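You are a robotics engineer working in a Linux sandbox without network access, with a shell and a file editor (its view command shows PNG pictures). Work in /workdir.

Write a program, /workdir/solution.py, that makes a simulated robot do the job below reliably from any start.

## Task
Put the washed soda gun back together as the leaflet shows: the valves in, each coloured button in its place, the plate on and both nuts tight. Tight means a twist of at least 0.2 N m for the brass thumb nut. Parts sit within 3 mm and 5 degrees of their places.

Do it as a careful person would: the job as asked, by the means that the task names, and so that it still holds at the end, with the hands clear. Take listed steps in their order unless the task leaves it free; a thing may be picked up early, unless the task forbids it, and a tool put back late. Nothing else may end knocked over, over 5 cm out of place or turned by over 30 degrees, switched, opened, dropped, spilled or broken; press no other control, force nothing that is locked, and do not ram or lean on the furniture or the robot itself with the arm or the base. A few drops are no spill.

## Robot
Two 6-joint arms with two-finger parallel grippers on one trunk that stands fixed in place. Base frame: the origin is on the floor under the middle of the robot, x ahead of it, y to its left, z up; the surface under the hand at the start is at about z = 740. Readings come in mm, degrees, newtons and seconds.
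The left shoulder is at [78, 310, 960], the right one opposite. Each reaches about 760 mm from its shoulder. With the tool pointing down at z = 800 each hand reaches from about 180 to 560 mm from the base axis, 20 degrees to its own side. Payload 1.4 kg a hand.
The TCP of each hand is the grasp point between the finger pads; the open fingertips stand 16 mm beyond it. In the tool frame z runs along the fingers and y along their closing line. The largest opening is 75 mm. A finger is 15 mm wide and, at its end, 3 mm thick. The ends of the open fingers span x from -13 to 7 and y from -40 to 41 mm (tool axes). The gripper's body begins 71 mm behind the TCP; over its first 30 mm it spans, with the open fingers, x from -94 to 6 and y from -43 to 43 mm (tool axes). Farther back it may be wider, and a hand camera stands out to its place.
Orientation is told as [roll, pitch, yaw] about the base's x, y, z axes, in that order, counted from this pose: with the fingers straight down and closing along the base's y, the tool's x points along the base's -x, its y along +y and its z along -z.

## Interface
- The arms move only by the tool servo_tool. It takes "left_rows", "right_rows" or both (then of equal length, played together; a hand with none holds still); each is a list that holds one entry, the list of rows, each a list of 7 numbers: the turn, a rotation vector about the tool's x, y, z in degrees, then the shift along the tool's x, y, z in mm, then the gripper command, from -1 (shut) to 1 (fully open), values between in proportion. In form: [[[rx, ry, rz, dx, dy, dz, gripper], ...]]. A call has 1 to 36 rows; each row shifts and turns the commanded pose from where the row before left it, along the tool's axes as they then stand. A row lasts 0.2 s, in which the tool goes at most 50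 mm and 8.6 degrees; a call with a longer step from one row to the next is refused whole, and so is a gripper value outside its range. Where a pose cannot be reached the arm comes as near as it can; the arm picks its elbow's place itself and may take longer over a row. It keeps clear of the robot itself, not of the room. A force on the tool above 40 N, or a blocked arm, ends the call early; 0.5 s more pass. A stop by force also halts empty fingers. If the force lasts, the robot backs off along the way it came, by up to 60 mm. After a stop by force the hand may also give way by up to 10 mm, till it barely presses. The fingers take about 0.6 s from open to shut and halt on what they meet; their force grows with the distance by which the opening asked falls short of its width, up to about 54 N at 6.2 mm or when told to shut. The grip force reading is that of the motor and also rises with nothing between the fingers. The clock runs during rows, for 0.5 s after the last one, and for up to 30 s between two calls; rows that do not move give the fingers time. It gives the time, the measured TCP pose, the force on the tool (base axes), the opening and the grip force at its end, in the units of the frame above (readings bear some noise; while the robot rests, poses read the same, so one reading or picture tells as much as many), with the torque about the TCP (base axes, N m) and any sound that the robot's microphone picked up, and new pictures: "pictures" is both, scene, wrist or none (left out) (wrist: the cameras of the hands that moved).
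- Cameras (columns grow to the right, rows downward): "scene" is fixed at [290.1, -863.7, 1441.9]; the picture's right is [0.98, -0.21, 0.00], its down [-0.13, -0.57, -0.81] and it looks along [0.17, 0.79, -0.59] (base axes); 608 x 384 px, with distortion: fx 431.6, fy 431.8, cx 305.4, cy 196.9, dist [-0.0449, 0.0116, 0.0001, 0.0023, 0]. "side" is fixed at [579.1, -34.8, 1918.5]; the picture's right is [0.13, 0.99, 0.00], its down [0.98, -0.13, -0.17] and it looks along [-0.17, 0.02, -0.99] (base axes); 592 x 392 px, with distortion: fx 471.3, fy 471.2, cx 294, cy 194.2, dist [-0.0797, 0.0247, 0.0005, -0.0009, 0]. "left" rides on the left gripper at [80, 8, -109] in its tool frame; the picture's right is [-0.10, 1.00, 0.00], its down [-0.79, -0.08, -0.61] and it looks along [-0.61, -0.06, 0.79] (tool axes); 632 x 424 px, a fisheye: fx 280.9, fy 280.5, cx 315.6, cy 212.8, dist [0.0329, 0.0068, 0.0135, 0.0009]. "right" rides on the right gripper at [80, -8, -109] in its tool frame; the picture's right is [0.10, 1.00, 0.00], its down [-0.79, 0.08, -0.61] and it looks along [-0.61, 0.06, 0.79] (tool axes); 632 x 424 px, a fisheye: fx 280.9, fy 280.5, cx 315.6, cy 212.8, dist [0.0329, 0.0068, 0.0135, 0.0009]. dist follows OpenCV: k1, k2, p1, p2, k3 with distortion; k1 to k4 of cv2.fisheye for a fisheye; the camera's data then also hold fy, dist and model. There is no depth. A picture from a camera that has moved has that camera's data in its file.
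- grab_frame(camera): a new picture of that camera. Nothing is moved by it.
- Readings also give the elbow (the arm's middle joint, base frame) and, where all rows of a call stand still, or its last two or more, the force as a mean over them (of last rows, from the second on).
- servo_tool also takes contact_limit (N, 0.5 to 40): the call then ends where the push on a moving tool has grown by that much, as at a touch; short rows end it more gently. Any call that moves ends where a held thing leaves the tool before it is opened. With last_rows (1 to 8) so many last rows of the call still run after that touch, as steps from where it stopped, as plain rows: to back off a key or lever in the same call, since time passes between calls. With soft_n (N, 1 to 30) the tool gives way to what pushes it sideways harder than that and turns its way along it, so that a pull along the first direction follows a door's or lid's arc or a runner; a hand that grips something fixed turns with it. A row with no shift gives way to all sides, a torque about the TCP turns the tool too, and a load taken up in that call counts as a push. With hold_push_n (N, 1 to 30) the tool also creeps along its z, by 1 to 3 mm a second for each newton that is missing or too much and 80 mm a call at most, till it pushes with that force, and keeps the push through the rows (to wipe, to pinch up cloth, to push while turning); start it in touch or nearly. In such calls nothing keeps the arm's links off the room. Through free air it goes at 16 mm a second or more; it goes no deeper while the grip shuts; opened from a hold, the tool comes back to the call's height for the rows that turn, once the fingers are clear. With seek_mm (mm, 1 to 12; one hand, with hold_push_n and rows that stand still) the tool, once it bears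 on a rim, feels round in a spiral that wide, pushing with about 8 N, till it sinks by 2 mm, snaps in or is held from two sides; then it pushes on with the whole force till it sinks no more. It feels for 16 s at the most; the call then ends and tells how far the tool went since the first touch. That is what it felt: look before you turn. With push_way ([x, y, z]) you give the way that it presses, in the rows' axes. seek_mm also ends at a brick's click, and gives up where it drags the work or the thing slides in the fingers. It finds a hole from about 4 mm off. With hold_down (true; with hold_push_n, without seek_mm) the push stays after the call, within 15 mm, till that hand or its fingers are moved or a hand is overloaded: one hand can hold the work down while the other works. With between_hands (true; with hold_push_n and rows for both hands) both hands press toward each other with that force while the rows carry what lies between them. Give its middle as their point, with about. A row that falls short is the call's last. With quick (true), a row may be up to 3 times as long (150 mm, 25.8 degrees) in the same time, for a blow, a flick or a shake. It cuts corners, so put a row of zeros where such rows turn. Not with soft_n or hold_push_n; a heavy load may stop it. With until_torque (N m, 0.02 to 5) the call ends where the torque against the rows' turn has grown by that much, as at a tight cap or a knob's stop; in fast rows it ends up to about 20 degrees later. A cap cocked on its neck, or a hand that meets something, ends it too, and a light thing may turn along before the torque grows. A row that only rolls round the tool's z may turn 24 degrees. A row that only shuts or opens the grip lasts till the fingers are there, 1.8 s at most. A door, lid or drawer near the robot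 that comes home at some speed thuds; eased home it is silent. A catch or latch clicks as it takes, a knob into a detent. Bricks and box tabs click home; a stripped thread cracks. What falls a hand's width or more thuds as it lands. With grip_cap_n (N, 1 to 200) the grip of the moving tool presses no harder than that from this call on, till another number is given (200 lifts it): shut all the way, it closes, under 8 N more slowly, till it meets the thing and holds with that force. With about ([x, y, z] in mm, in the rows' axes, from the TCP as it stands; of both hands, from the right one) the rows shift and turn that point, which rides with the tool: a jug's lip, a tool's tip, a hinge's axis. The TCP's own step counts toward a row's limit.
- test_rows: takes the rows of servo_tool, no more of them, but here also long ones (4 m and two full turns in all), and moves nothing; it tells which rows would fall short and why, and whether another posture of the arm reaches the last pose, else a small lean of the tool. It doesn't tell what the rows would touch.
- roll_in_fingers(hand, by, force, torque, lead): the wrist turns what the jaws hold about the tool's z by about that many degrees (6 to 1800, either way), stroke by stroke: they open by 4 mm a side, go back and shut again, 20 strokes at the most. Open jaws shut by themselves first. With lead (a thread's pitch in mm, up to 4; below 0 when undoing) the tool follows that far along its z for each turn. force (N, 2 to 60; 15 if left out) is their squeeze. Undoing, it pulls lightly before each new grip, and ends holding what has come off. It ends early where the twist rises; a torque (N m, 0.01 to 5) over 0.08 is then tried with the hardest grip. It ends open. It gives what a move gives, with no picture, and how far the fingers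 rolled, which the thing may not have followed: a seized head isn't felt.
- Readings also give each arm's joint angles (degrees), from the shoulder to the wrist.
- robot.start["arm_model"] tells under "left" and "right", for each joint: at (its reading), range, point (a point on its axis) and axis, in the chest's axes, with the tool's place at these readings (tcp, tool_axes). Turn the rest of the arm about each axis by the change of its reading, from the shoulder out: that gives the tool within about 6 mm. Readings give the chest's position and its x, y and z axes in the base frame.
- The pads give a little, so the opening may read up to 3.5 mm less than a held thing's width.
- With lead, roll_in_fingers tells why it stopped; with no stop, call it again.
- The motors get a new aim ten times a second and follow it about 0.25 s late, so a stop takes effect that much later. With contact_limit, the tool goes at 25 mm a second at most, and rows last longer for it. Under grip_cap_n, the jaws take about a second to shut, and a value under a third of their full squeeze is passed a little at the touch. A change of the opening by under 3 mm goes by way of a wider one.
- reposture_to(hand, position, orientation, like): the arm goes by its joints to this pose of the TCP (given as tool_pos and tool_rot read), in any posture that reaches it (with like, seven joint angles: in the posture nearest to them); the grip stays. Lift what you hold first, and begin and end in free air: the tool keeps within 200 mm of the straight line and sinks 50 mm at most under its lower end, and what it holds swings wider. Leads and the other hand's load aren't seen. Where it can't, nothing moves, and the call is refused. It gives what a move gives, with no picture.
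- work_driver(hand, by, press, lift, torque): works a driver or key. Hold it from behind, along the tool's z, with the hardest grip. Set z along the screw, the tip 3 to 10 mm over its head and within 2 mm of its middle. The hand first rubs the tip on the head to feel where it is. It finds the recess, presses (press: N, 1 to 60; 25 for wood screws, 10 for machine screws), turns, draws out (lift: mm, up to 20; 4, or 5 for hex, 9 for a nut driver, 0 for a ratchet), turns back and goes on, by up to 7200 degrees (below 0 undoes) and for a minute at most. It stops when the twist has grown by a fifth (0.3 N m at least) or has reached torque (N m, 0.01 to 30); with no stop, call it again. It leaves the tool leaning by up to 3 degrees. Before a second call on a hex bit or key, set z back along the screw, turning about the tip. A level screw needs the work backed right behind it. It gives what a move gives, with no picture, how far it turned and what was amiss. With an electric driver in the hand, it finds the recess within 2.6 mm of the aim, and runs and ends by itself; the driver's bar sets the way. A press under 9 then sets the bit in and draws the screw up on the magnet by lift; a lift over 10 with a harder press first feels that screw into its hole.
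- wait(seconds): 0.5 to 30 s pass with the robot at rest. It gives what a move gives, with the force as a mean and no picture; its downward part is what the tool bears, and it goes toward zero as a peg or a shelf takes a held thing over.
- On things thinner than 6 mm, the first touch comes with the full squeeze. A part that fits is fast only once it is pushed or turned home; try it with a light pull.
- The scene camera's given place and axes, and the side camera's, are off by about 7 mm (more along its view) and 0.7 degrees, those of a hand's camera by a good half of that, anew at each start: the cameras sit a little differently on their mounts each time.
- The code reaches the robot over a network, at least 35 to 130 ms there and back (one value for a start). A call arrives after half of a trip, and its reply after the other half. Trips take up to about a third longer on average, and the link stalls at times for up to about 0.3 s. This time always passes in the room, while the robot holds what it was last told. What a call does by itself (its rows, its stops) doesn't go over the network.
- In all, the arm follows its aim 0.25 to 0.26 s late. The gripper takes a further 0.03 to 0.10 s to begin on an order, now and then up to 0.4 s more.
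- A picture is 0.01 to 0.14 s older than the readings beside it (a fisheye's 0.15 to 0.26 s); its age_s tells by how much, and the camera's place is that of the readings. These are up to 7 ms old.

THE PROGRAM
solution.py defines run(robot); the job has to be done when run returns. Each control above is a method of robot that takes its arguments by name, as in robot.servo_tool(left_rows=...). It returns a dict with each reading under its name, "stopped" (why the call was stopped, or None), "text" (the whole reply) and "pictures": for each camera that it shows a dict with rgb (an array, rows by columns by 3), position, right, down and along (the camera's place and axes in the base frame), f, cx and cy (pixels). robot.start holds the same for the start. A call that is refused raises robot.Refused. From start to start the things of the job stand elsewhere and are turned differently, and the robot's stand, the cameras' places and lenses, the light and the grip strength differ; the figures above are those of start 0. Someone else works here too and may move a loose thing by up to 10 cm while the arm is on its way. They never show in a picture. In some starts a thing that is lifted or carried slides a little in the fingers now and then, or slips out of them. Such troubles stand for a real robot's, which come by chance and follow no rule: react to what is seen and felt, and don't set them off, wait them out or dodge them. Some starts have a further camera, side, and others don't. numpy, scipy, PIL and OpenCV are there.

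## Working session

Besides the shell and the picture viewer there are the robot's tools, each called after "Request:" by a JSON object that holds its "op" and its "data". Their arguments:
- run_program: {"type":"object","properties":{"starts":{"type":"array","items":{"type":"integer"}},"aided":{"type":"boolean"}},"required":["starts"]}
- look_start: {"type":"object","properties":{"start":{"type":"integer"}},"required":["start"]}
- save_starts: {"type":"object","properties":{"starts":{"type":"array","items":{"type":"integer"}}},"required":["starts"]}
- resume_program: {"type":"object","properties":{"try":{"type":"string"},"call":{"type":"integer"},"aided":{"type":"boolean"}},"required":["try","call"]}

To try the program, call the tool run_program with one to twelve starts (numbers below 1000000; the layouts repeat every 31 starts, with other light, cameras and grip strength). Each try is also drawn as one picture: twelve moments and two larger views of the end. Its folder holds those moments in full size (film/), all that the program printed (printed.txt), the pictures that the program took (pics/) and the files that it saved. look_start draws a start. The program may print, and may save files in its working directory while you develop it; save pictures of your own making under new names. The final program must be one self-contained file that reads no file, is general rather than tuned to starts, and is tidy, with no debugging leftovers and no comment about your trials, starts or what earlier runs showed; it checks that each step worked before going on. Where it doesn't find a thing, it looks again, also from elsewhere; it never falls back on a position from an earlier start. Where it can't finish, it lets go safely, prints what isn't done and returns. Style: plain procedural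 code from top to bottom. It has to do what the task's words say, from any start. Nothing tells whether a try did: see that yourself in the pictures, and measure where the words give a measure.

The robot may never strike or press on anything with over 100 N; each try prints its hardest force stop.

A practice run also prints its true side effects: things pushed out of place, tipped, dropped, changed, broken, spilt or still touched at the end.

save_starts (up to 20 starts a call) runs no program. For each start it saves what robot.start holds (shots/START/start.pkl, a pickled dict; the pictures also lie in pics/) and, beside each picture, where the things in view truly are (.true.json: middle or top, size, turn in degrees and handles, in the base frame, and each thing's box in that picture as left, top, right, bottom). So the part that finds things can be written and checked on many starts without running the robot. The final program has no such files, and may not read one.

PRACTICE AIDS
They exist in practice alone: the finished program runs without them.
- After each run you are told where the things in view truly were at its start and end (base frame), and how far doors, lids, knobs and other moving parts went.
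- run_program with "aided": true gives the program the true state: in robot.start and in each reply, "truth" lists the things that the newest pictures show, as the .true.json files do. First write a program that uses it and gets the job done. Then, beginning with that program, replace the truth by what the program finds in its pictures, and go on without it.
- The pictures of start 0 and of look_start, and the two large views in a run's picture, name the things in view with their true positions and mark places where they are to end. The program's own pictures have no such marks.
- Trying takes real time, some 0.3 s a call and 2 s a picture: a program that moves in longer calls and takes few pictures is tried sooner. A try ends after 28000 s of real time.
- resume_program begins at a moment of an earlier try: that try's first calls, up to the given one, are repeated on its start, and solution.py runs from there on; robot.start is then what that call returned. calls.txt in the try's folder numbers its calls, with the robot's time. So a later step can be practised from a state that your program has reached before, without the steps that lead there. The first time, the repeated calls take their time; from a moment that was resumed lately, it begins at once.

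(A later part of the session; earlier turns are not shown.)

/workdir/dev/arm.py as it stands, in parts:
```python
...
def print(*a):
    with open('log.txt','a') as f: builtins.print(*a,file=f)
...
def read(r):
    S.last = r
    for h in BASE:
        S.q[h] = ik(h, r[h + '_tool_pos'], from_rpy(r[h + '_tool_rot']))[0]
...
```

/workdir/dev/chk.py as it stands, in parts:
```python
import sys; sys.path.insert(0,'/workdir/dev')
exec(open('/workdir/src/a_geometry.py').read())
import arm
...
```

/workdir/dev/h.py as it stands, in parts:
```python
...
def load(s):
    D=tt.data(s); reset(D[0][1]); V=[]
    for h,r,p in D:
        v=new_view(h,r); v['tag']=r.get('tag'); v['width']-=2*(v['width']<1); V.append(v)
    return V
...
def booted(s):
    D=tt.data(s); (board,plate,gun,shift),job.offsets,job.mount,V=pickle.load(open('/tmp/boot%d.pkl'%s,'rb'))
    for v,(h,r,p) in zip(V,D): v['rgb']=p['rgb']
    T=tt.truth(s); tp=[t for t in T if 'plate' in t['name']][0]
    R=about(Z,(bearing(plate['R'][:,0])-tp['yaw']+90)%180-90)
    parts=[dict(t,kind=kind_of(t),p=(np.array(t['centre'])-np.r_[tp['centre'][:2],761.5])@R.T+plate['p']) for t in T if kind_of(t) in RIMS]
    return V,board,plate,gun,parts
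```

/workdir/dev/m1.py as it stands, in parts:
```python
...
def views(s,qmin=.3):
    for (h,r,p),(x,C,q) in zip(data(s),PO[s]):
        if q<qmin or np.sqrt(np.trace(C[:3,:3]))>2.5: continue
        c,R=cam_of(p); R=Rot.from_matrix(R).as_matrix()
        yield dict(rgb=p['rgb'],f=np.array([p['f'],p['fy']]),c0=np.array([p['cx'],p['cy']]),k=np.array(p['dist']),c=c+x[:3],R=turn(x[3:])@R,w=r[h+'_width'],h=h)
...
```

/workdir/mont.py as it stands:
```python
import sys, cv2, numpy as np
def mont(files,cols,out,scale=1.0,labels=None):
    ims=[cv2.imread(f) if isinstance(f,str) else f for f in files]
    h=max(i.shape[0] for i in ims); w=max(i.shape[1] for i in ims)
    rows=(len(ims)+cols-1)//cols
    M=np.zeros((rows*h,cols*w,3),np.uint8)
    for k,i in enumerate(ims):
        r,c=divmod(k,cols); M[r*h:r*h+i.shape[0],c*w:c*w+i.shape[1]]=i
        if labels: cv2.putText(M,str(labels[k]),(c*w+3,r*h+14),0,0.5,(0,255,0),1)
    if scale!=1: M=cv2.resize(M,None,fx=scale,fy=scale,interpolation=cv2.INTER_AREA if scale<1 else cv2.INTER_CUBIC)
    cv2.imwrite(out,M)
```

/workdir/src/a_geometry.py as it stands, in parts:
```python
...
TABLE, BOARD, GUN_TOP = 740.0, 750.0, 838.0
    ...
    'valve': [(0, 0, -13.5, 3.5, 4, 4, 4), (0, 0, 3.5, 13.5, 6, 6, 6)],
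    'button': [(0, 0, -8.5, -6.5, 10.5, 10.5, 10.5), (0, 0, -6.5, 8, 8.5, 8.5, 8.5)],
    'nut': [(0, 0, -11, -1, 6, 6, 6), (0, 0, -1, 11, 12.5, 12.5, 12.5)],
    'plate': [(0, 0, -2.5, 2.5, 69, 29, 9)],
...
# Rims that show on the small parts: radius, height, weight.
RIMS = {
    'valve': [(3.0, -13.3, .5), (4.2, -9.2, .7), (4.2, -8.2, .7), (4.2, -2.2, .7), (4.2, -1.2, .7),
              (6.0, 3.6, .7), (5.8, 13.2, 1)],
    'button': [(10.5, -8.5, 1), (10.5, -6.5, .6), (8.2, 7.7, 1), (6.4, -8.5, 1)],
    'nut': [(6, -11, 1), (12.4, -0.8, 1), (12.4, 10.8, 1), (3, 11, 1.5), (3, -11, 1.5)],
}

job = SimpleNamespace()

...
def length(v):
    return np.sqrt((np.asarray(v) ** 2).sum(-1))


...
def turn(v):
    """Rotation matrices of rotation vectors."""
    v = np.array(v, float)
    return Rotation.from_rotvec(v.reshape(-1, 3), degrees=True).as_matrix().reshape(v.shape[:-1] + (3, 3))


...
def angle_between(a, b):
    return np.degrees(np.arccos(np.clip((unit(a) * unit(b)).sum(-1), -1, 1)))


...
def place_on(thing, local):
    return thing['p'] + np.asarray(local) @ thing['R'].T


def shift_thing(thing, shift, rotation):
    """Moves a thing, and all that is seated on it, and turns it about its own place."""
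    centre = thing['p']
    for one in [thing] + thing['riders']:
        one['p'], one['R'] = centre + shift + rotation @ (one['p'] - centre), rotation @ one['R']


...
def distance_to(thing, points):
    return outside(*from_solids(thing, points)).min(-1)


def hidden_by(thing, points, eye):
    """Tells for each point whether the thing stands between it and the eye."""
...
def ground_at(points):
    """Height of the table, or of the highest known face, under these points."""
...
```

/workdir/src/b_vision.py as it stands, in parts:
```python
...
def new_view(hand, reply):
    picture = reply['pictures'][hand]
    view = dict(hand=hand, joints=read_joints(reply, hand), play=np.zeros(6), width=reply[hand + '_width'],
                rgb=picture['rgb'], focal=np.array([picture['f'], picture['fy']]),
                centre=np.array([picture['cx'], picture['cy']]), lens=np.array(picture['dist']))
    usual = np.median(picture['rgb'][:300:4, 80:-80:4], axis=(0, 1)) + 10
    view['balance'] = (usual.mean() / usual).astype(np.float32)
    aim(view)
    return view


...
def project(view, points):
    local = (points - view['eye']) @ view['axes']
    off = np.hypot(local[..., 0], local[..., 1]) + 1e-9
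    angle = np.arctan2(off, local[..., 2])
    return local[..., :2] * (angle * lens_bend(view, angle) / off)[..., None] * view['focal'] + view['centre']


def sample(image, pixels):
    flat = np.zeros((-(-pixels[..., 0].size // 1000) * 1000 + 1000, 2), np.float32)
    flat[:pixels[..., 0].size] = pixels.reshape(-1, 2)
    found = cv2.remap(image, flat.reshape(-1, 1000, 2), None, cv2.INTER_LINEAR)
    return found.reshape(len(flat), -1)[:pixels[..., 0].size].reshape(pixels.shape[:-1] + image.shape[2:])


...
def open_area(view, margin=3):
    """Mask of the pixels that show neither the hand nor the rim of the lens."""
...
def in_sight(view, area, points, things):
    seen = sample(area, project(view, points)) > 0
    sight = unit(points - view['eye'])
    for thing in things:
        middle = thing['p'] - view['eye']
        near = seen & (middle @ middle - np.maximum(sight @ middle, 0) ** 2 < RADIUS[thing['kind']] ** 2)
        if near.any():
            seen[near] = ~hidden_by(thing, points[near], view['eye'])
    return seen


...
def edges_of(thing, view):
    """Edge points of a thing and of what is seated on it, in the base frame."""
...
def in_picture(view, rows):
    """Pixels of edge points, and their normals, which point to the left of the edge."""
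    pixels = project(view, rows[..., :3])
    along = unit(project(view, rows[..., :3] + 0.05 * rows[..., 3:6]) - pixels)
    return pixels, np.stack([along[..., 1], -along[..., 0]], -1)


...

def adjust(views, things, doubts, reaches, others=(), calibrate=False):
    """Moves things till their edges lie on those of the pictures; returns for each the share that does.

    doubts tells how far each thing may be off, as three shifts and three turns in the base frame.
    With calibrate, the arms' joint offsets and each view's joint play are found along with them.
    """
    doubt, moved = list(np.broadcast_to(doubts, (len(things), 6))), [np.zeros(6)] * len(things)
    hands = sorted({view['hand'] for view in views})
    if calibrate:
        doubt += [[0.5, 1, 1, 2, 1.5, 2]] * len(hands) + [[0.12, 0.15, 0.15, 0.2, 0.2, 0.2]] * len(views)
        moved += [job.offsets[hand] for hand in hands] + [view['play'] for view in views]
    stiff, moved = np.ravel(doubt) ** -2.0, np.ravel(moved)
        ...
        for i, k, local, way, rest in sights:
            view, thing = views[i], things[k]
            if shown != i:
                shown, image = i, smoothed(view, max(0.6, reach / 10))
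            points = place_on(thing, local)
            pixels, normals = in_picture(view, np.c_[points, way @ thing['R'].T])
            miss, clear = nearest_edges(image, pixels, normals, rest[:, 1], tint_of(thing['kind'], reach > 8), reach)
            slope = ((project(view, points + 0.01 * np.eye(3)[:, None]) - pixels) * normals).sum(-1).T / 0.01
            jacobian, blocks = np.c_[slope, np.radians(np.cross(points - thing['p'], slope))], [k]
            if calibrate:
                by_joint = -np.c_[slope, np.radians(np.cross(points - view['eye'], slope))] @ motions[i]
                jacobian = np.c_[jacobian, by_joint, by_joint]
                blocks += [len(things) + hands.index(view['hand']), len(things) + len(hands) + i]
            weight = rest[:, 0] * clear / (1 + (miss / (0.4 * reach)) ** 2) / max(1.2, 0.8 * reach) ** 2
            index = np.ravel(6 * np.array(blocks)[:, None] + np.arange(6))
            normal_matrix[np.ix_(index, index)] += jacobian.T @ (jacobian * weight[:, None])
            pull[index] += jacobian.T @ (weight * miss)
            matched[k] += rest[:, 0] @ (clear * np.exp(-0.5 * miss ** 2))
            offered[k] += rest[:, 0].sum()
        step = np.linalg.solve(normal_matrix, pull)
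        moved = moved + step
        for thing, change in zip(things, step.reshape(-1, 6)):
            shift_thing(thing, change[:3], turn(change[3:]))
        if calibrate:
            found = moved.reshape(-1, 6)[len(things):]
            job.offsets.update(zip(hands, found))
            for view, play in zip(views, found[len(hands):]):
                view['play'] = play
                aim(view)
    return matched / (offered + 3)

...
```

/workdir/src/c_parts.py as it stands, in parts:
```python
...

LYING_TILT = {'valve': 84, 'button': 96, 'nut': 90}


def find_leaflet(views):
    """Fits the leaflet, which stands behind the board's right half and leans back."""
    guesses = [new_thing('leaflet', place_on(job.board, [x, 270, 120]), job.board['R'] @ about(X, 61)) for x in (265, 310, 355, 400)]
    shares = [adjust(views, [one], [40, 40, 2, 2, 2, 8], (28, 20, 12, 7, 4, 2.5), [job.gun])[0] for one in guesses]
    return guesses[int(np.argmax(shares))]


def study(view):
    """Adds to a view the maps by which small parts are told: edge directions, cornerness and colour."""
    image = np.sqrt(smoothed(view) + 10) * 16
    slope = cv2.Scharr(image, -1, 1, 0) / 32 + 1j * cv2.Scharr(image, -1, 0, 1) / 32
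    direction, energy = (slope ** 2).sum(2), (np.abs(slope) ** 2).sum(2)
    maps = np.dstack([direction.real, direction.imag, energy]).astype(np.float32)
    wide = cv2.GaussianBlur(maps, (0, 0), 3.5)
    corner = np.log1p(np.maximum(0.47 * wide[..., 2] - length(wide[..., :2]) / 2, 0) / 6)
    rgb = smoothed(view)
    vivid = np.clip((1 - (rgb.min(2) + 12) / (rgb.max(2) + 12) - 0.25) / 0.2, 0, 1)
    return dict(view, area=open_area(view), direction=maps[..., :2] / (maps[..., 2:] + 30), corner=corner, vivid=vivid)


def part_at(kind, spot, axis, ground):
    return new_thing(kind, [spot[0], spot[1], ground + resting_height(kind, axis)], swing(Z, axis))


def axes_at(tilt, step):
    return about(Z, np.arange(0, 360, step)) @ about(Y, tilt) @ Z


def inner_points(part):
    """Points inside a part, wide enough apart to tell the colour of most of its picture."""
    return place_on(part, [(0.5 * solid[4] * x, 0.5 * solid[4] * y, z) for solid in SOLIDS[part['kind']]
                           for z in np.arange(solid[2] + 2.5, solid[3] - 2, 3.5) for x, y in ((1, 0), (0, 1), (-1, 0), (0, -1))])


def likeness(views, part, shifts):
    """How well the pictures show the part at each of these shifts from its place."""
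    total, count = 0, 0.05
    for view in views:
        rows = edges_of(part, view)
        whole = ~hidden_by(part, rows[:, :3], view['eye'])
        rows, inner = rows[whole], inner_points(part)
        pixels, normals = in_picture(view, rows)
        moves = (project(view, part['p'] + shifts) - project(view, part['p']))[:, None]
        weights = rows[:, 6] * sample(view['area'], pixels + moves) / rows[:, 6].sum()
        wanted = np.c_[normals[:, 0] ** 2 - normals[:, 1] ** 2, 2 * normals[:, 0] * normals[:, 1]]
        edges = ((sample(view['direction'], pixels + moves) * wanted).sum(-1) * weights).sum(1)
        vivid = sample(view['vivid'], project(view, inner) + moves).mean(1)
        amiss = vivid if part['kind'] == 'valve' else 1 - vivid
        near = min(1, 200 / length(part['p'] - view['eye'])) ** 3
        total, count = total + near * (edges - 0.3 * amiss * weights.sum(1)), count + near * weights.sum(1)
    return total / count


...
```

```bash
cd /workdir && python - <<'E'
s=open('src/a_geometry.py').read()
a=s.index('RIMS = {'); b=s.index('job = Simple')
s=s[:a]+'''RIMS = {
    'valve': [(3.0, -13.3, .3), (4.25, -9.3, .8), (4.25, -8.1, .5), (4.25, -2.15, .8), (4.25, -1.15, .5),
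              (5.9, 3.5, .7), (5.8, 13.3, 1)],
    'button': [(10.5, -8.4, 1), (10.5, -7, .7), (8.35, 7.8, 1), (6.7, -8.5, 1.3)],
    'nut': [(6.2, -11, 1), (12.5, -0.5, .8), (12.4, 10.9, 1), (3.1, 11, 2), (3.1, -11, 2)],
}

'''+s[b:]
s=s.replace("'button': [(0, 0, -8.5, -6.5, 10.5, 10.5, 10.5), (0, 0, -6.5, 8, 8.5, 8.5, 8.5)]","'button': [(0, 0, -8.5, -7, 10.5, 10.5, 10.5), (0, 0, -7, 8, 8.45, 8.45, 8.45)]")
s=s.replace("'nut': [(0, 0, -11, -1, 6, 6, 6), (0, 0, -1, 11, 12.5, 12.5, 12.5)]","'nut': [(0, 0, -11, -0.7, 6.1, 6.1, 6.1), (0, 0, -0.7, 11, 12.6, 12.6, 12.6)]")
open('src/a_geometry.py','w').write(s)
s=open('src/b_vision.py').read()
s=s.replace("def adjust(views, things, doubts, reaches, others=(), calibrate=False):","def adjust(views, things, doubts, reaches, others=(), calibrate=False, axes=np.eye(3)):")
s=s.replace("as three shifts and three turns in the base frame.","as three shifts along and three turns about the axes.")
s=s.replace("jacobian, blocks = np.c_[slope, np.radians(np.cross(points - thing['p'], slope))], [k]","jacobian, blocks = np.c_[slope @ axes, np.radians(np.cross(points - thing['p'], slope)) @ axes], [k]")
s=s.replace("shift_thing(thing, change[:3], turn(change[3:]))","shift_thing(thing, axes @ change[:3], turn(axes @ change[3:]))")
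open('src/b_vision.py','w').write(s)
s=open('src/c_parts.py').read()
a=s.index('def likeness')
s=s[:a]+'''def likeness(views, part, shifts, others):
    """How well the pictures show the part at each of these shifts from its place."""
    total, count = 0, 0.05
    for view in views:
        rows = edges_of(part, view)
        rows = rows[~hidden_by(part, rows[:, :3], view['eye'])]
        weights = rows[:, 6] / rows[:, 6].sum() * in_sight(view, None, rows[:, :3], others)
        pixels, normals = in_picture(view, rows)
        moves = (project(view, part['p'] + shifts) - project(view, part['p']))[:, None]
        wanted = np.c_[normals[:, 0] ** 2 - normals[:, 1] ** 2, 2 * normals[:, 0] * normals[:, 1]] * weights[:, None]
        found = sample(view['direction'], pixels + moves)
        seen = found[..., 2] @ weights
        vivid = sample(view['vivid'], project(view, inner_points(part)) + moves).mean(1)
        amiss = vivid if part['kind'] == 'valve' else 1 - vivid
        near = min(1, 200 / length(part['p'] - view['eye'])) ** 3
        total = total + near * (found[..., :2].reshape(len(shifts), -1) @ wanted.ravel() - 0.3 * amiss * seen)
        count = count + near * (0.75 * seen + 0.25)
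    return total / count


def best_match(views, guesses, span, step, others=(), plane=(X, Y)):
    """The best of these guesses, shifted in the plane to where it scores highest."""
    steps = np.arange(-span, span + 0.01, step)
    shifts = np.stack(np.meshgrid(steps, steps), -1).reshape(-1, 2) @ plane
    scores = np.array([likeness(views, part, shifts, others) for part in guesses])
    k, shift = np.unravel_index(scores.argmax(), scores.shape)
    return dict(guesses[k], p=guesses[k]['p'] + shifts[shift], score=scores[k, shift])


def tilt_of(part):
    return angle_between(part['R'][:, 2], Z)


def polish(views, part, others):
    """Fits a part that rests on something closely, and scores it anew."""
    loose = 0.2 if abs(tilt_of(part) - 90) > 85 else 4
    adjust(views, [part], [2.5, 2.5, 0.6 + loose / 8, loose, loose, 10], (2.5, 2, 1.5), others)
    return dict(part, score=best_match(views, [part], 0.6, 0.6, others)['score'])


def identify(views, spot, kinds, span):
    """The small part, in the pose, that explains the pictures of this spot best."""
    others = [thing for thing in (job.board, job.gun, job.plate) if distance_to(thing, spot + 3 * Z) < 60]
    ground = spot[2] - 10
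    found = [best_match(views, [part_at(kind, spot, Z, ground)], span, 1.5, others) for kind in kinds]
    best = polish(views, max(found, key=lambda part: part['score']), others)
    if best['score'] > SURE + 0.1:
        return best
    kinds = [kind for kind in kinds if (kind == 'valve') == (best['kind'] == 'valve')]
    for leaning in (False, True):
        if leaning and (best['score'] > SURE or abs(distance_to(job.board, np.r_[spot[:2], BOARD - 5])) > 20):
            break
        for kind in kinds:
            rings = [axes_at(tilt, 30) for tilt in (35, 60, 130)] if leaning else [[-Z], axes_at(LYING_TILT[kind], 20)]
            for axes in rings:
                guesses = [part_at(kind, spot, axis, TABLE if leaning else ground) for axis in axes]
                other = best_match(views, guesses, span, 2, others)
                if other['score'] > best['score'] - 0.12:
                    other = polish(views, other, others)
                    best = other if other['score'] > best['score'] + 0.02 else best
    return best


def sight_weights(view, points):
    """How well a view shows each of these points: 0 if hidden, 1 from close by."""
    seen = in_sight(view, view['wide area'], points, [job.gun, job.leaflet])
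    return seen * np.minimum(1, 200 / length(points - view['eye'])) ** 2


def clearest(views, point, count=3):
    weights = np.array([sight_weights(view, point[None])[0] for view in views])
    return [views[k] for k in np.argsort(-weights)[:count] if weights[k] > 0.4 * weights.max()]


def table_grid(cell):
    """Points 10 mm over the table and over all that is low on it, as far round the board as a part may get."""
    xs, ys = np.meshgrid(np.arange(-480, 480, cell), np.arange(-200, 330, cell))
    points = place_on(job.board, np.stack([xs, ys, 0 * xs + 30], -1))
    points[..., 2] = ground_at(points) + 10
    return points


def likely_spots(views):
    """Places where all views that see them show something small, the clearest first."""
    grid = table_grid(3.0)
    coarse, total, count = grid[::2, ::2], 0, 0.15
    for view in views:
        weight = cv2.resize(sight_weights(view, coarse.reshape(-1, 3)).reshape(coarse.shape[:2]), grid.shape[1::-1])
        total, count = total + weight * sample(view['corner'], project(view, grid)), count + weight
    vote = (total / count).astype(np.float32)
    peaks = (vote == cv2.dilate(vote, np.ones((5, 5), np.uint8))) & (vote > 1.5)
    return grid[peaks][np.argsort(-vote[peaks])]


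def colour_of(views, part):
    """A button's colour, as logarithms: red over green, green over blue, and brightness against the table."""
    found = []
    for view in views:
        rgb = sample(view['rgb'], project(view, inner_points(part))) * view['balance'] + 8
        rgb = np.log(np.median(rgb[np.argsort(rgb.min(1) / rgb.max(1))[:len(rgb) * 2 // 3]], axis=0))
        found.append([rgb[0] - rgb[1], rgb[1] - rgb[2], rgb.max() - np.log(view['level'])])
    return np.mean(found, axis=0)
'''
s=s.replace("LYING_TILT = {'valve': 84, 'button': 96, 'nut': 90}","LYING_TILT = {'valve': 84, 'button': 96, 'nut': 90}\nSURE = 0.42")
s=s.replace("""    return dict(view, area=open_area(view), direction=maps[..., :2] / (maps[..., 2:] + 30), corner=corner, vivid=vivid)""",
"""    area = open_area(view)[..., None]
    direction = np.dstack([maps[..., :2] / (maps[..., 2:] + 30) * area, area])
    return {**view, 'wide area': open_area(view, 7), 'direction': direction, 'corner': corner, 'vivid': vivid}""")
open('src/c_parts.py','w').write(s)
s=open('src/b_vision.py').read()
s=s.replace("seen = sample(area, project(view, points)) > 0\n","seen = np.ones(len(points), bool) if area is None else sample(area, project(view, points)) > 0\n")
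s=s.replace("view['balance'] = (usual.mean() / usual).astype(np.float32)","view['level'], view['balance'] = usual.mean(), (usual.mean() / usual).astype(np.float32)")
open('src/b_vision.py','w').write(s)
s=open('dev/h.py').read()
s=s.replace("v['rgb']=p['rgb']\n","v['rgb']=p['rgb']; v['level']=new_view(h,r)['level']\n")
open('dev/h.py','w').write(s)
E
cd dev && cat > m11.py <<'E'
from h import *
COL=[]
for s in map(int,sys.argv[2:]):
    V,job.board,job.plate,job.gun,parts=booted(s); job.leaflet=find_leaflet(V[2:10]); t0=time.time()
    S=[study(v) for v in V[:int(sys.argv[1])]]; t1=time.time(); spots=likely_spots(S); t2=time.time(); F=[]
    for sp in spots:
        W=clearest(S,sp)
        if not W or any(length((sp-f['p'])[:2])<14 and f['score']>SURE for f in F): continue
        f=identify(W,sp,list(RIMS),10.5); f['W']=W; F.append(f)
    F.sort(key=lambda f:-f['score']); G=[]
    for f in F:
        if all(length(f['p']-g['p'])>16 for g in G): G.append(f)
    out=[]
    for t in parts:
        f=min(G,key=lambda f:length(f['p']-t['p'])); d=length(f['p']-t['p']); f['true']=f.get('true') or d<12
        good=d<7 and f['kind']==t['kind'] and abs(tilt_of(f)-t['tilt'])<20
        out.append('%s%d'%(t['kind'][0],f['score']*100)+('' if good else '[t%d->%s%d d%d]'%(t['tilt'],f['kind'][0],tilt_of(f),d)))
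        if d<12 and t['kind']=='button': COL.append((t['name'].split()[0],colour_of(f['W'],f)))
    print(s,len(spots),np.diff([t0,t1,t2,time.time()]).round(),' '.join(sorted(out)),'| false',' '.join('%s%d@%s'%(f['kind'][0],f['score']*100,((f['p']-job.board['p'])@job.board['R'])[:2].astype(int)) for f in G if not f.get('true') and f['score']>.27))
pickle.dump(COL,open('/tmp/col%s_%s.pkl'%(sys.argv[1],sys.argv[2]),'wb'))
E
python m11.py 30 0 3 4 5 8 10 > /tmp/o1 & python m11.py 30 13 18 24 25 26 29; wait; cat /tmp/o1; python - <<'E'
import pickle,numpy as np
C=pickle.load(open('/tmp/col30_0.pkl','rb'))+pickle.load(open('/tmp/col30_13.pkl','rb'))
for n in sorted({c[0] for c in C}):
    a=np.array([c[1] for c in C if c[0]==n]); print(n,len(a),a.mean(0).round(2),a.std(0).round(2),a.min(0).round(2),a.max(0).round(2))
E
```

```text
13 77 [ 3.  1. 54.] b38[t0->b30 d5] b51 b52[t95->b94 d11] b65 b72 b74 n50 n50 v36 v38 v38[t0->v0 d10] v55 v60 v63 | false v41@[-290   83] v40@[-171  -76] v38@[-228  167] v36@[-141  -79] v35@[-119  -74] v33@[-120  106] v32@[ 87 109] v31@[113 117] v28@[-167  -96] v27@[-171   25] v27@[174 214] v27@[ 18 159] v27@[-96 -96]
18 70 [ 3.  1. 45.] b43[t0->b96 d4] b45[t0->b35 d5] b50 b53 b58 b60 n67 n70 v35 v42 v52[t0->v0 d7] v52[t0->v0 d7] v55 v57[t0->v0 d7] | false v35@[-165  -52] v33@[-215  -47] v33@[-173  -70] v30@[-124   90] v29@[117  23] v28@[-170  -97] v27@[116 118]
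24 75 [ 3.  1. 56.] b47 b56 b64 b67 b73 b7[t0->v35 d17] n49 n59 v27 v36 v36 v37 v54 v59 | false v36@[-149  -75] v31@[ 322 -140] v30@[121 153] v30@[93 25] v29@[-181  -73] v29@[-287   34] v28@[-222  -51] v28@[-114  -82] v27@[-171   20]
25 77 [ 3.  1. 51.] b58 b61 b62 b65 b68 b68 n51 n76 v28 v31 v37 v49 v55 v57 | false v36@[-331  100] v34@[-153  -72] v34@[-66 101] v32@[-125  -72] v32@[-287   37] v31@[-53 153] v30@[-105  -95] v30@[-48 133] v29@[-298   83] v29@[-174  -75] v28@[ 314 -155] v28@[ 10 204]
26 72 [ 3.  1. 51.] b40[t180->b97 d10] b44 b47 b63 b69 b71 n38[t64->n56 d9] n70 v28 v36[t83->v58 d6] v43[t0->v0 d8] v48 v59 v70 | false v40@[-151  -72] v36@[-153  -45] v35@[-180  -72] v34@[-115  -75] v32@[-120   35] v30@[-137   76] v28@[105 -11] v27@[-279   22] v27@[-90  62] v27@[-172  -93] v27@[-92 -95] v27@[-282   20] v27@[-138  -96]
29 71 [ 3.  1. 52.] b40 b55 b55 b57 b63 b70 n59 n74 v38 v39 v41 v42 v46 v63 | false v47@[169 -34] v34@[-283   92] v32@[-322  142] v31@[-163  -52] v30@[-164  -88] v29@[-147  -62] v29@[-143  -89] v29@[-112  -61] v28@[-295   20] v27@[-215  -47] v27@[ 345 -156]
0 77 [ 3.  1. 42.] b33 b42[t0->b0 d7] b56 b62 b67 b81 n54 n69 v21 v28 v28[t0->v36 d11] v30[t83->v34 d13] v43 v71 | false v36@[-102  -95] v34@[-171  -76] v33@[-298   95] v31@[-108  154] v31@[108 113] v31@[-243   98] v31@[-179  -43] v30@[ 308 -152] v30@[-333  146] v28@[-112   22] v28@[-293   26] v27@[-81  22] v27@[-115  106]
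3 70 [ 3.  1. 52.] b28 b45 b54 b66 b66 b76 n55 n69 v22 v25[t0->v35 d8] v33 v38 v42[t0->v35 d12] v53 | false v42@[  1 -45] v34@[ 318 -139] v32@[-173  -70] v32@[-138  -81] v31@[-126   98] v31@[-150  -69] v29@[-41 149] v29@[-220  -90] v29@[-86 105] v29@[117  24] v29@[-111  -54] v29@[-318 -152]
4 84 [ 3.  1. 72.] b28[t180->b179 d8] b48 b48 b54 b56 b62 n50[t0->n0 d8] n59 v30[t0->v130 d16] v48 v57 v65 v66 | false v47@[-302   32] v41@[-147  141] v38@[-166  115] v35@[-217  -49] v33@[-110  -82] v33@[-115  -41] v31@[-178  -68] v31@[-188  -82] v31@[-160  -81] v30@[ 7 -6] v30@[-142  -70] v29@[-90 -93] v29@[-145  -41] v28@[-294   95] v28@[ 310 -154] v28@[-203  -63] v27@[-175  -41]
5 73 [ 3.  1. 54.] b20[t95->b59 d6] b37 b44[t0->b0 d9] b45 b48[t0->b0 d9] b58[t0->b0 d7] n53[t0->n0 d8] n62[t0->n0 d10] v34 v40 v46 v50 v51 v51 | false v41@[-288   99] v33@[116 106] v32@[-118  106] v31@[-122  -72] v30@[-144  -71] v30@[-284   24] v29@[67 97] v28@[-179 -102] v28@[-174  -72] v28@[72 84] v28@[ 39 133]
8 68 [ 3.  1. 51.] b33 b48 b55 b62 b65 b75 n53 n62 v30 v37 v39 v43 v54 v56[t0->v0 d7] | false v34@[-296   93] v32@[ 445 -206] v29@[-179  -46] v28@[ 51 231] v27@[-69  28] v27@[-121  -76]
10 73 [ 3.  1. 58.] b55 b56 b62 b62[t0->b0 d7] b69 b77 n41 n65 v28 v39 v49 v53[t0->v0 d7] v66 v72 | false v37@[-234   99] v36@[-223  -53] v35@[-126  -72] v33@[-75  -7] v32@[-207   99] v30@[-297   92] v29@[-154  -78] v28@[-129  -90] v27@[  2 -24]
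blue 12 [-0.54 -0.46 -0.24] [0.12 0.06 0.2 ] [-0.66 -0.51 -0.65] [-0.21 -0.27 -0.  ]
brown 12 [ 0.45  0.26 -0.74] [0.07 0.04 0.26] [ 0.34  0.19 -1.36] [ 0.58  0.33 -0.4 ]
green 11 [-0.78  0.6  -0.43] [0.1  0.08 0.24] [-0.9   0.46 -0.8 ] [-0.55  0.72 -0.06]
orange 12 [ 0.64  0.8  -0.06] [0.07 0.18 0.18] [ 0.51  0.59 -0.43] [0.73 1.1  0.33]
red 12 [ 1.18  0.02 -0.18] [0.21 0.05 0.24] [ 0.65 -0.07 -0.69] [1.44 0.09 0.28]
yellow 12 [ 0.22  1.11 -0.37] [0.05 0.15 0.19] [ 0.13  0.84 -0.7 ] [ 0.32  1.36 -0.11]
```

```bash
cd /workdir; ls; ls src dev runs; cat src/a_geometry.py
```

```text
__pycache__
dev
lst.py
mont.py
pics
runs
shots
solution.py
src
start0
v
dev:
__pycache__
a1.py
a2.py
a3.py
a4.py
a5.py
a6.py
a7.py
a8.py
a9.py
aid.py
arm.py
cal401.pkl
chk.py
e1.py
e10.py
e2.py
e3.py
e4.py
e5.py
e6.py
e7.py
e8.py
e9.py
fing.pkl
h.py
kin.py
m1.py
m10.py
m11.py
m12.py
m13.py
m2.py
m3.py
m4.py
m5.py
m6.py
m7.py
m8.py
m9.py
mv.py
poses.pkl
show.py
t.py
vis.py

runs:
003_start8
004_start0
005_start0
005_start31
005_start62
005_start93
006_start0
007_start0
007_start10
007_start13
007_start18
007_start24
007_start25
007_start26
007_start29
007_start3
007_start4
007_start5
007_start8
008_start0
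008_start3
008_start5
009_start0
010_start3
011_start3
012_start0
013_start0
014_start0
015_start0
016_start0
017_start0
018_start0

src:
a_geometry.py
b_vision.py
c_parts.py
"""Puts the soda gun together: valves, coloured buttons, plate and two thumb nuts.

Lengths are in mm, angles in degrees, forces in N. A thing is a dict with its kind, its
place p and its axes R in the base frame; the z axis of a small part runs from foot to top.
"""
from types import SimpleNamespace

import cv2
import numpy as np
from scipy.fft import fft2, ifft2
from scipy.spatial.transform import Rotation

X, Y, Z = np.eye(3)
TABLE, BOARD, GUN_TOP = 740.0, 750.0, 838.0

# The arms: first joint, link lengths, the TCP as seen from the wrist, stiffness in N m per degree.
SHOULDER = {'left': np.array([60.0, 300.0, 960.0]), 'right': np.array([60.0, -300.0, 960.0])}
HANDS = list(SHOULDER)
UPPER_ARM, FOREARM, WRIST, FOREARM_BEND = 264.0, 252.3, 73.9, 13.77
WRIST_TO_TCP = np.array([44.4, 0.0, 166.2])
FINGERS_DOWN = np.diag([-1.0, 1.0, -1.0])
STIFFNESS = np.array([1.4, 1.4, 1.4, 0.175, 0.175, 0.175])

# A finger, in slices along the tool's z: z, x of its back edge, y of its inner and outer side. Its front is flat.
FINGER_FRONT = 6.6
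FINGER = np.array([(-71, -94, 4, 24), (-50, -72, 3, 24), (-32, -51.5, 2.2, 16.3), (-20, -38.4, 1.6, 11.25),
                   (-12, -31.8, 1.2, 7.9), (-7, -27.7, 0.95, 6.7), (5, -17.2, 0.4, 4.7), (16.5, -3.5, -0.2, 2.7)])

# The gun as the leaflet shows it, x toward the hose. Ports and colours are in the leaflet's order.
PORTS = np.array([(x, y, 0.0) for y in (14, -14) for x in (-28, 0, 28)])
COLOURS = ['blue', 'brown', 'yellow', 'green', 'red', 'orange']
STUDS = np.array([(-58.0, 0, 0), (58.0, 0, 0)])
GUN_SIDE = [(-98, 12), (-95, 17), (-71, 31), (72, 31), (101, 15.5), (127, 15)]
RACK_HOLES = np.array([(x, y, 18.0) for y in (35, 85) for x in (-275, -230, -185)])

# Things as upright prisms with round corners: x, y, bottom, top, half length, half width, corner radius.
SOLIDS = {kind: np.array(rows, float) for kind, rows in {
    'valve': [(0, 0, -13.5, 3.5, 4, 4, 4), (0, 0, 3.5, 13.5, 6, 6, 6)],
    'button': [(0, 0, -8.5, -7, 10.5, 10.5, 10.5), (0, 0, -7, 8, 8.45, 8.45, 8.45)],
    'nut': [(0, 0, -11, -0.7, 6.1, 6.1, 6.1), (0, 0, -0.7, 11, 12.6, 12.6, 12.6)],
    'plate': [(0, 0, -2.5, 2.5, 69, 29, 9)],
    'board': [(0, 0, -10, 0, 330, 150, 14), (-230, 60, 0, 18, 62, 42, 6), (-150, -70, 0, 9, 36, 22, 8)],
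    'gun': [(0, 0, -27, 0, 98, 31, 30), (110, 0, -27, 0, 46, 15, 4), (25, 0, -87, -82, 123, 45, 1),
            (-50, 0, -82, -12, 8, 37, 1), (110, 0, -82, -8, 8, 22, 1), (-80, 0, -65, -27, 14, 14, 14),
            (-58, 0, 0, 23, 3, 3, 3), (58, 0, 0, 23, 3, 3, 3), (-58, 0, 0, 4, 6, 6, 6), (58, 0, 0, 4, 6, 6, 6)],
    'leaflet': [(0, 0, -40, 0, 210, 149, 1)],
}.items()}
RADIUS = {'valve': 15, 'button': 14, 'nut': 17, 'plate': 75, 'board': 365, 'gun': 180, 'leaflet': 260}

# Rims that show on the small parts: radius, height, weight.
RIMS = {
    'valve': [(3.0, -13.3, .3), (4.25, -9.3, .8), (4.25, -8.1, .5), (4.25, -2.15, .8), (4.25, -1.15, .5),
              (5.9, 3.5, .7), (5.8, 13.3, 1)],
    'button': [(10.5, -8.4, 1), (10.5, -7, .7), (8.35, 7.8, 1), (6.7, -8.5, 1.3)],
    'nut': [(6.2, -11, 1), (12.5, -0.5, .8), (12.4, 10.9, 1), (3.1, 11, 2), (3.1, -11, 2)],
}

job = SimpleNamespace()


# ---------------------------------------------------------------- geometry

def length(v):
    return np.sqrt((np.asarray(v) ** 2).sum(-1))


def unit(v):
    return v / (length(v)[..., None] + 1e-12)


def turn(v):
    """Rotation matrices of rotation vectors."""
    v = np.array(v, float)
    return Rotation.from_rotvec(v.reshape(-1, 3), degrees=True).as_matrix().reshape(v.shape[:-1] + (3, 3))


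def turn_of(R):
    return Rotation.from_matrix(R).as_rotvec(degrees=True)


def about(axis, angle):
    return turn(np.multiply.outer(angle, axis))


def swing(a, b):
    """The shortest rotation that takes direction a to direction b."""
    normal = np.cross(a, b)
    return about(unit(normal + 1e-9 * Y), np.degrees(np.arctan2(length(normal), (a * b).sum(-1))))


def bearing(v):
    return np.degrees(np.arctan2(v[..., 1], v[..., 0]))


def angle_between(a, b):
    return np.degrees(np.arccos(np.clip((unit(a) * unit(b)).sum(-1), -1, 1)))


def attitude(heading, lean, side=0.0):
    """Tool axes with the fingers leaning from straight down toward the heading."""
    return about(Z, heading) @ about(X, side) @ about(Y, -np.asarray(lean)) @ FINGERS_DOWN


def tool_pose(hand, q):
    R = about(Z, q[0]) @ about(Y, q[1] + q[2] + q[3] - 180) @ about(X, q[4]) @ FINGERS_DOWN @ about(Z, q[5])
    slopes = np.radians([q[1], q[1] + q[2] - FOREARM_BEND, q[1] + q[2] + q[3]])
    links = np.array([UPPER_ARM, FOREARM, WRIST])
    wrist = about(Z, q[0]) @ [20 + links @ np.sin(slopes), 0, links @ np.cos(slopes)]
    return SHOULDER[hand] + wrist + R @ WRIST_TO_TCP, R


def joints_at(hand, p, R):
    """Joint angles for tool poses, and how far (mm or degrees) they are from the arm's limits."""
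    wrist = p - R @ WRIST_TO_TCP - SHOULDER[hand]
    base = bearing(wrist)
    local = about(Z, -base) @ R
    side = np.degrees(np.arcsin(np.clip(local[..., 1, 2], -1, 1)))
    pitch = np.arctan2(local[..., 0, 2], -local[..., 2, 2])
    roll = np.degrees(np.arctan2(local[..., 1, 0], local[..., 1, 1]))
    out = length(wrist[..., :2]) - 20 - WRIST * np.sin(pitch)
    up = wrist[..., 2] + WRIST * np.cos(pitch)
    span = np.hypot(out, up)
    bend = np.arccos(np.clip((span ** 2 - UPPER_ARM ** 2 - FOREARM ** 2) / (2 * UPPER_ARM * FOREARM), -1, 1))
    shoulder = np.degrees(np.arctan2(out, up) - np.arctan2(FOREARM * np.sin(bend), UPPER_ARM + FOREARM * np.cos(bend)))
    elbow = np.degrees(bend) + FOREARM_BEND
    flex = 180 - np.degrees(pitch) - shoulder - elbow
    room = np.min([UPPER_ARM + FOREARM - span, 118 - shoulder, shoulder + 88, 175 - elbow,
                   88 - abs(flex), 88 - abs(side), 118 - abs(roll)], axis=0)
    return np.stack([base, shoulder, elbow, flex, side, roll], -1), room


def read_joints(reply, hand):
    roll, pitch, yaw = reply[hand + '_tool_rot']
    R = about(Z, yaw) @ about(Y, pitch) @ about(X, roll) @ FINGERS_DOWN
    return joints_at(hand, np.array(reply[hand + '_tool_pos']), R)[0]


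def new_thing(kind, p, R):
    return dict(kind=kind, p=np.array(p, float), R=R, riders=[])


def place_on(thing, local):
    return thing['p'] + np.asarray(local) @ thing['R'].T


def shift_thing(thing, shift, rotation):
    """Moves a thing, and all that is seated on it, and turns it about its own place."""
    centre = thing['p']
    for one in [thing] + thing['riders']:
        one['p'], one['R'] = centre + shift + rotation @ (one['p'] - centre), rotation @ one['R']


def outside(solids, local):
    """Signed distances of points, given from the middle of each prism, to these prisms."""
    flat = np.abs(local[..., :2]) - solids[:, 4:6] + solids[:, 6:]
    across = length(np.maximum(flat, 0)) + np.minimum(flat.max(-1), 0) - solids[:, 6]
    along = np.abs(local[..., 2]) - (solids[:, 3] - solids[:, 2]) / 2
    return np.hypot(np.maximum(across, 0), np.maximum(along, 0)) + np.minimum(np.maximum(across, along), 0)


def from_solids(thing, points):
    solids = SOLIDS[thing['kind']]
    middles = np.c_[solids[:, :2], solids[:, 2:4].mean(1)]
    return solids, ((points - thing['p']) @ thing['R'])[..., None, :] - middles


def distance_to(thing, points):
    return outside(*from_solids(thing, points)).min(-1)


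def hidden_by(thing, points, eye):
    """Tells for each point whether the thing stands between it and the eye."""
    solids, start = from_solids(thing, points)
    way = ((eye - points) @ thing['R'])[:, None] + 1e-9
    half = np.c_[solids[:, 4:6], (solids[:, 3] - solids[:, 2]) / 2] - 0.3
    middle, span = -start / way, half / np.abs(way)
    enter, leave = np.maximum((middle - span).max(-1), 0), np.minimum((middle + span).min(-1), 1)
    point, solid = crossed = np.nonzero(enter < leave)
    within = enter[crossed] + (leave - enter)[crossed] * np.array([[0.1], [0.5], [0.9]])
    hidden = np.zeros(len(points), bool)
    hidden[point[outside(solids[solid], start[crossed] + within[..., None] * way[point, 0]).min(0) < -0.3]] = True
    return hidden


def ground_at(points):
    """Height of the table, or of the highest known face, under these points."""
    ground = np.full(points.shape[:-1], TABLE)
    for thing in (job.board, job.plate, job.gun):
        solids, local = from_solids(thing, points)
        top = points[..., 2:] - local[..., 2] + (solids[:, 3] - solids[:, 2]) / 2
        under = (outside(solids, local * [1, 1, 0]) < 0) & (top < points[..., 2:])
        ground = np.maximum(ground, (top * under).max(-1))
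    return ground


def resting_height(kind, axis):
    """How high the middle of a small part with this axis is over its lowest point."""
    solids = SOLIDS[kind]
    return (solids[:, 4:5] * length(axis[:2]) - solids[:, 2:4] * axis[2]).max()
```

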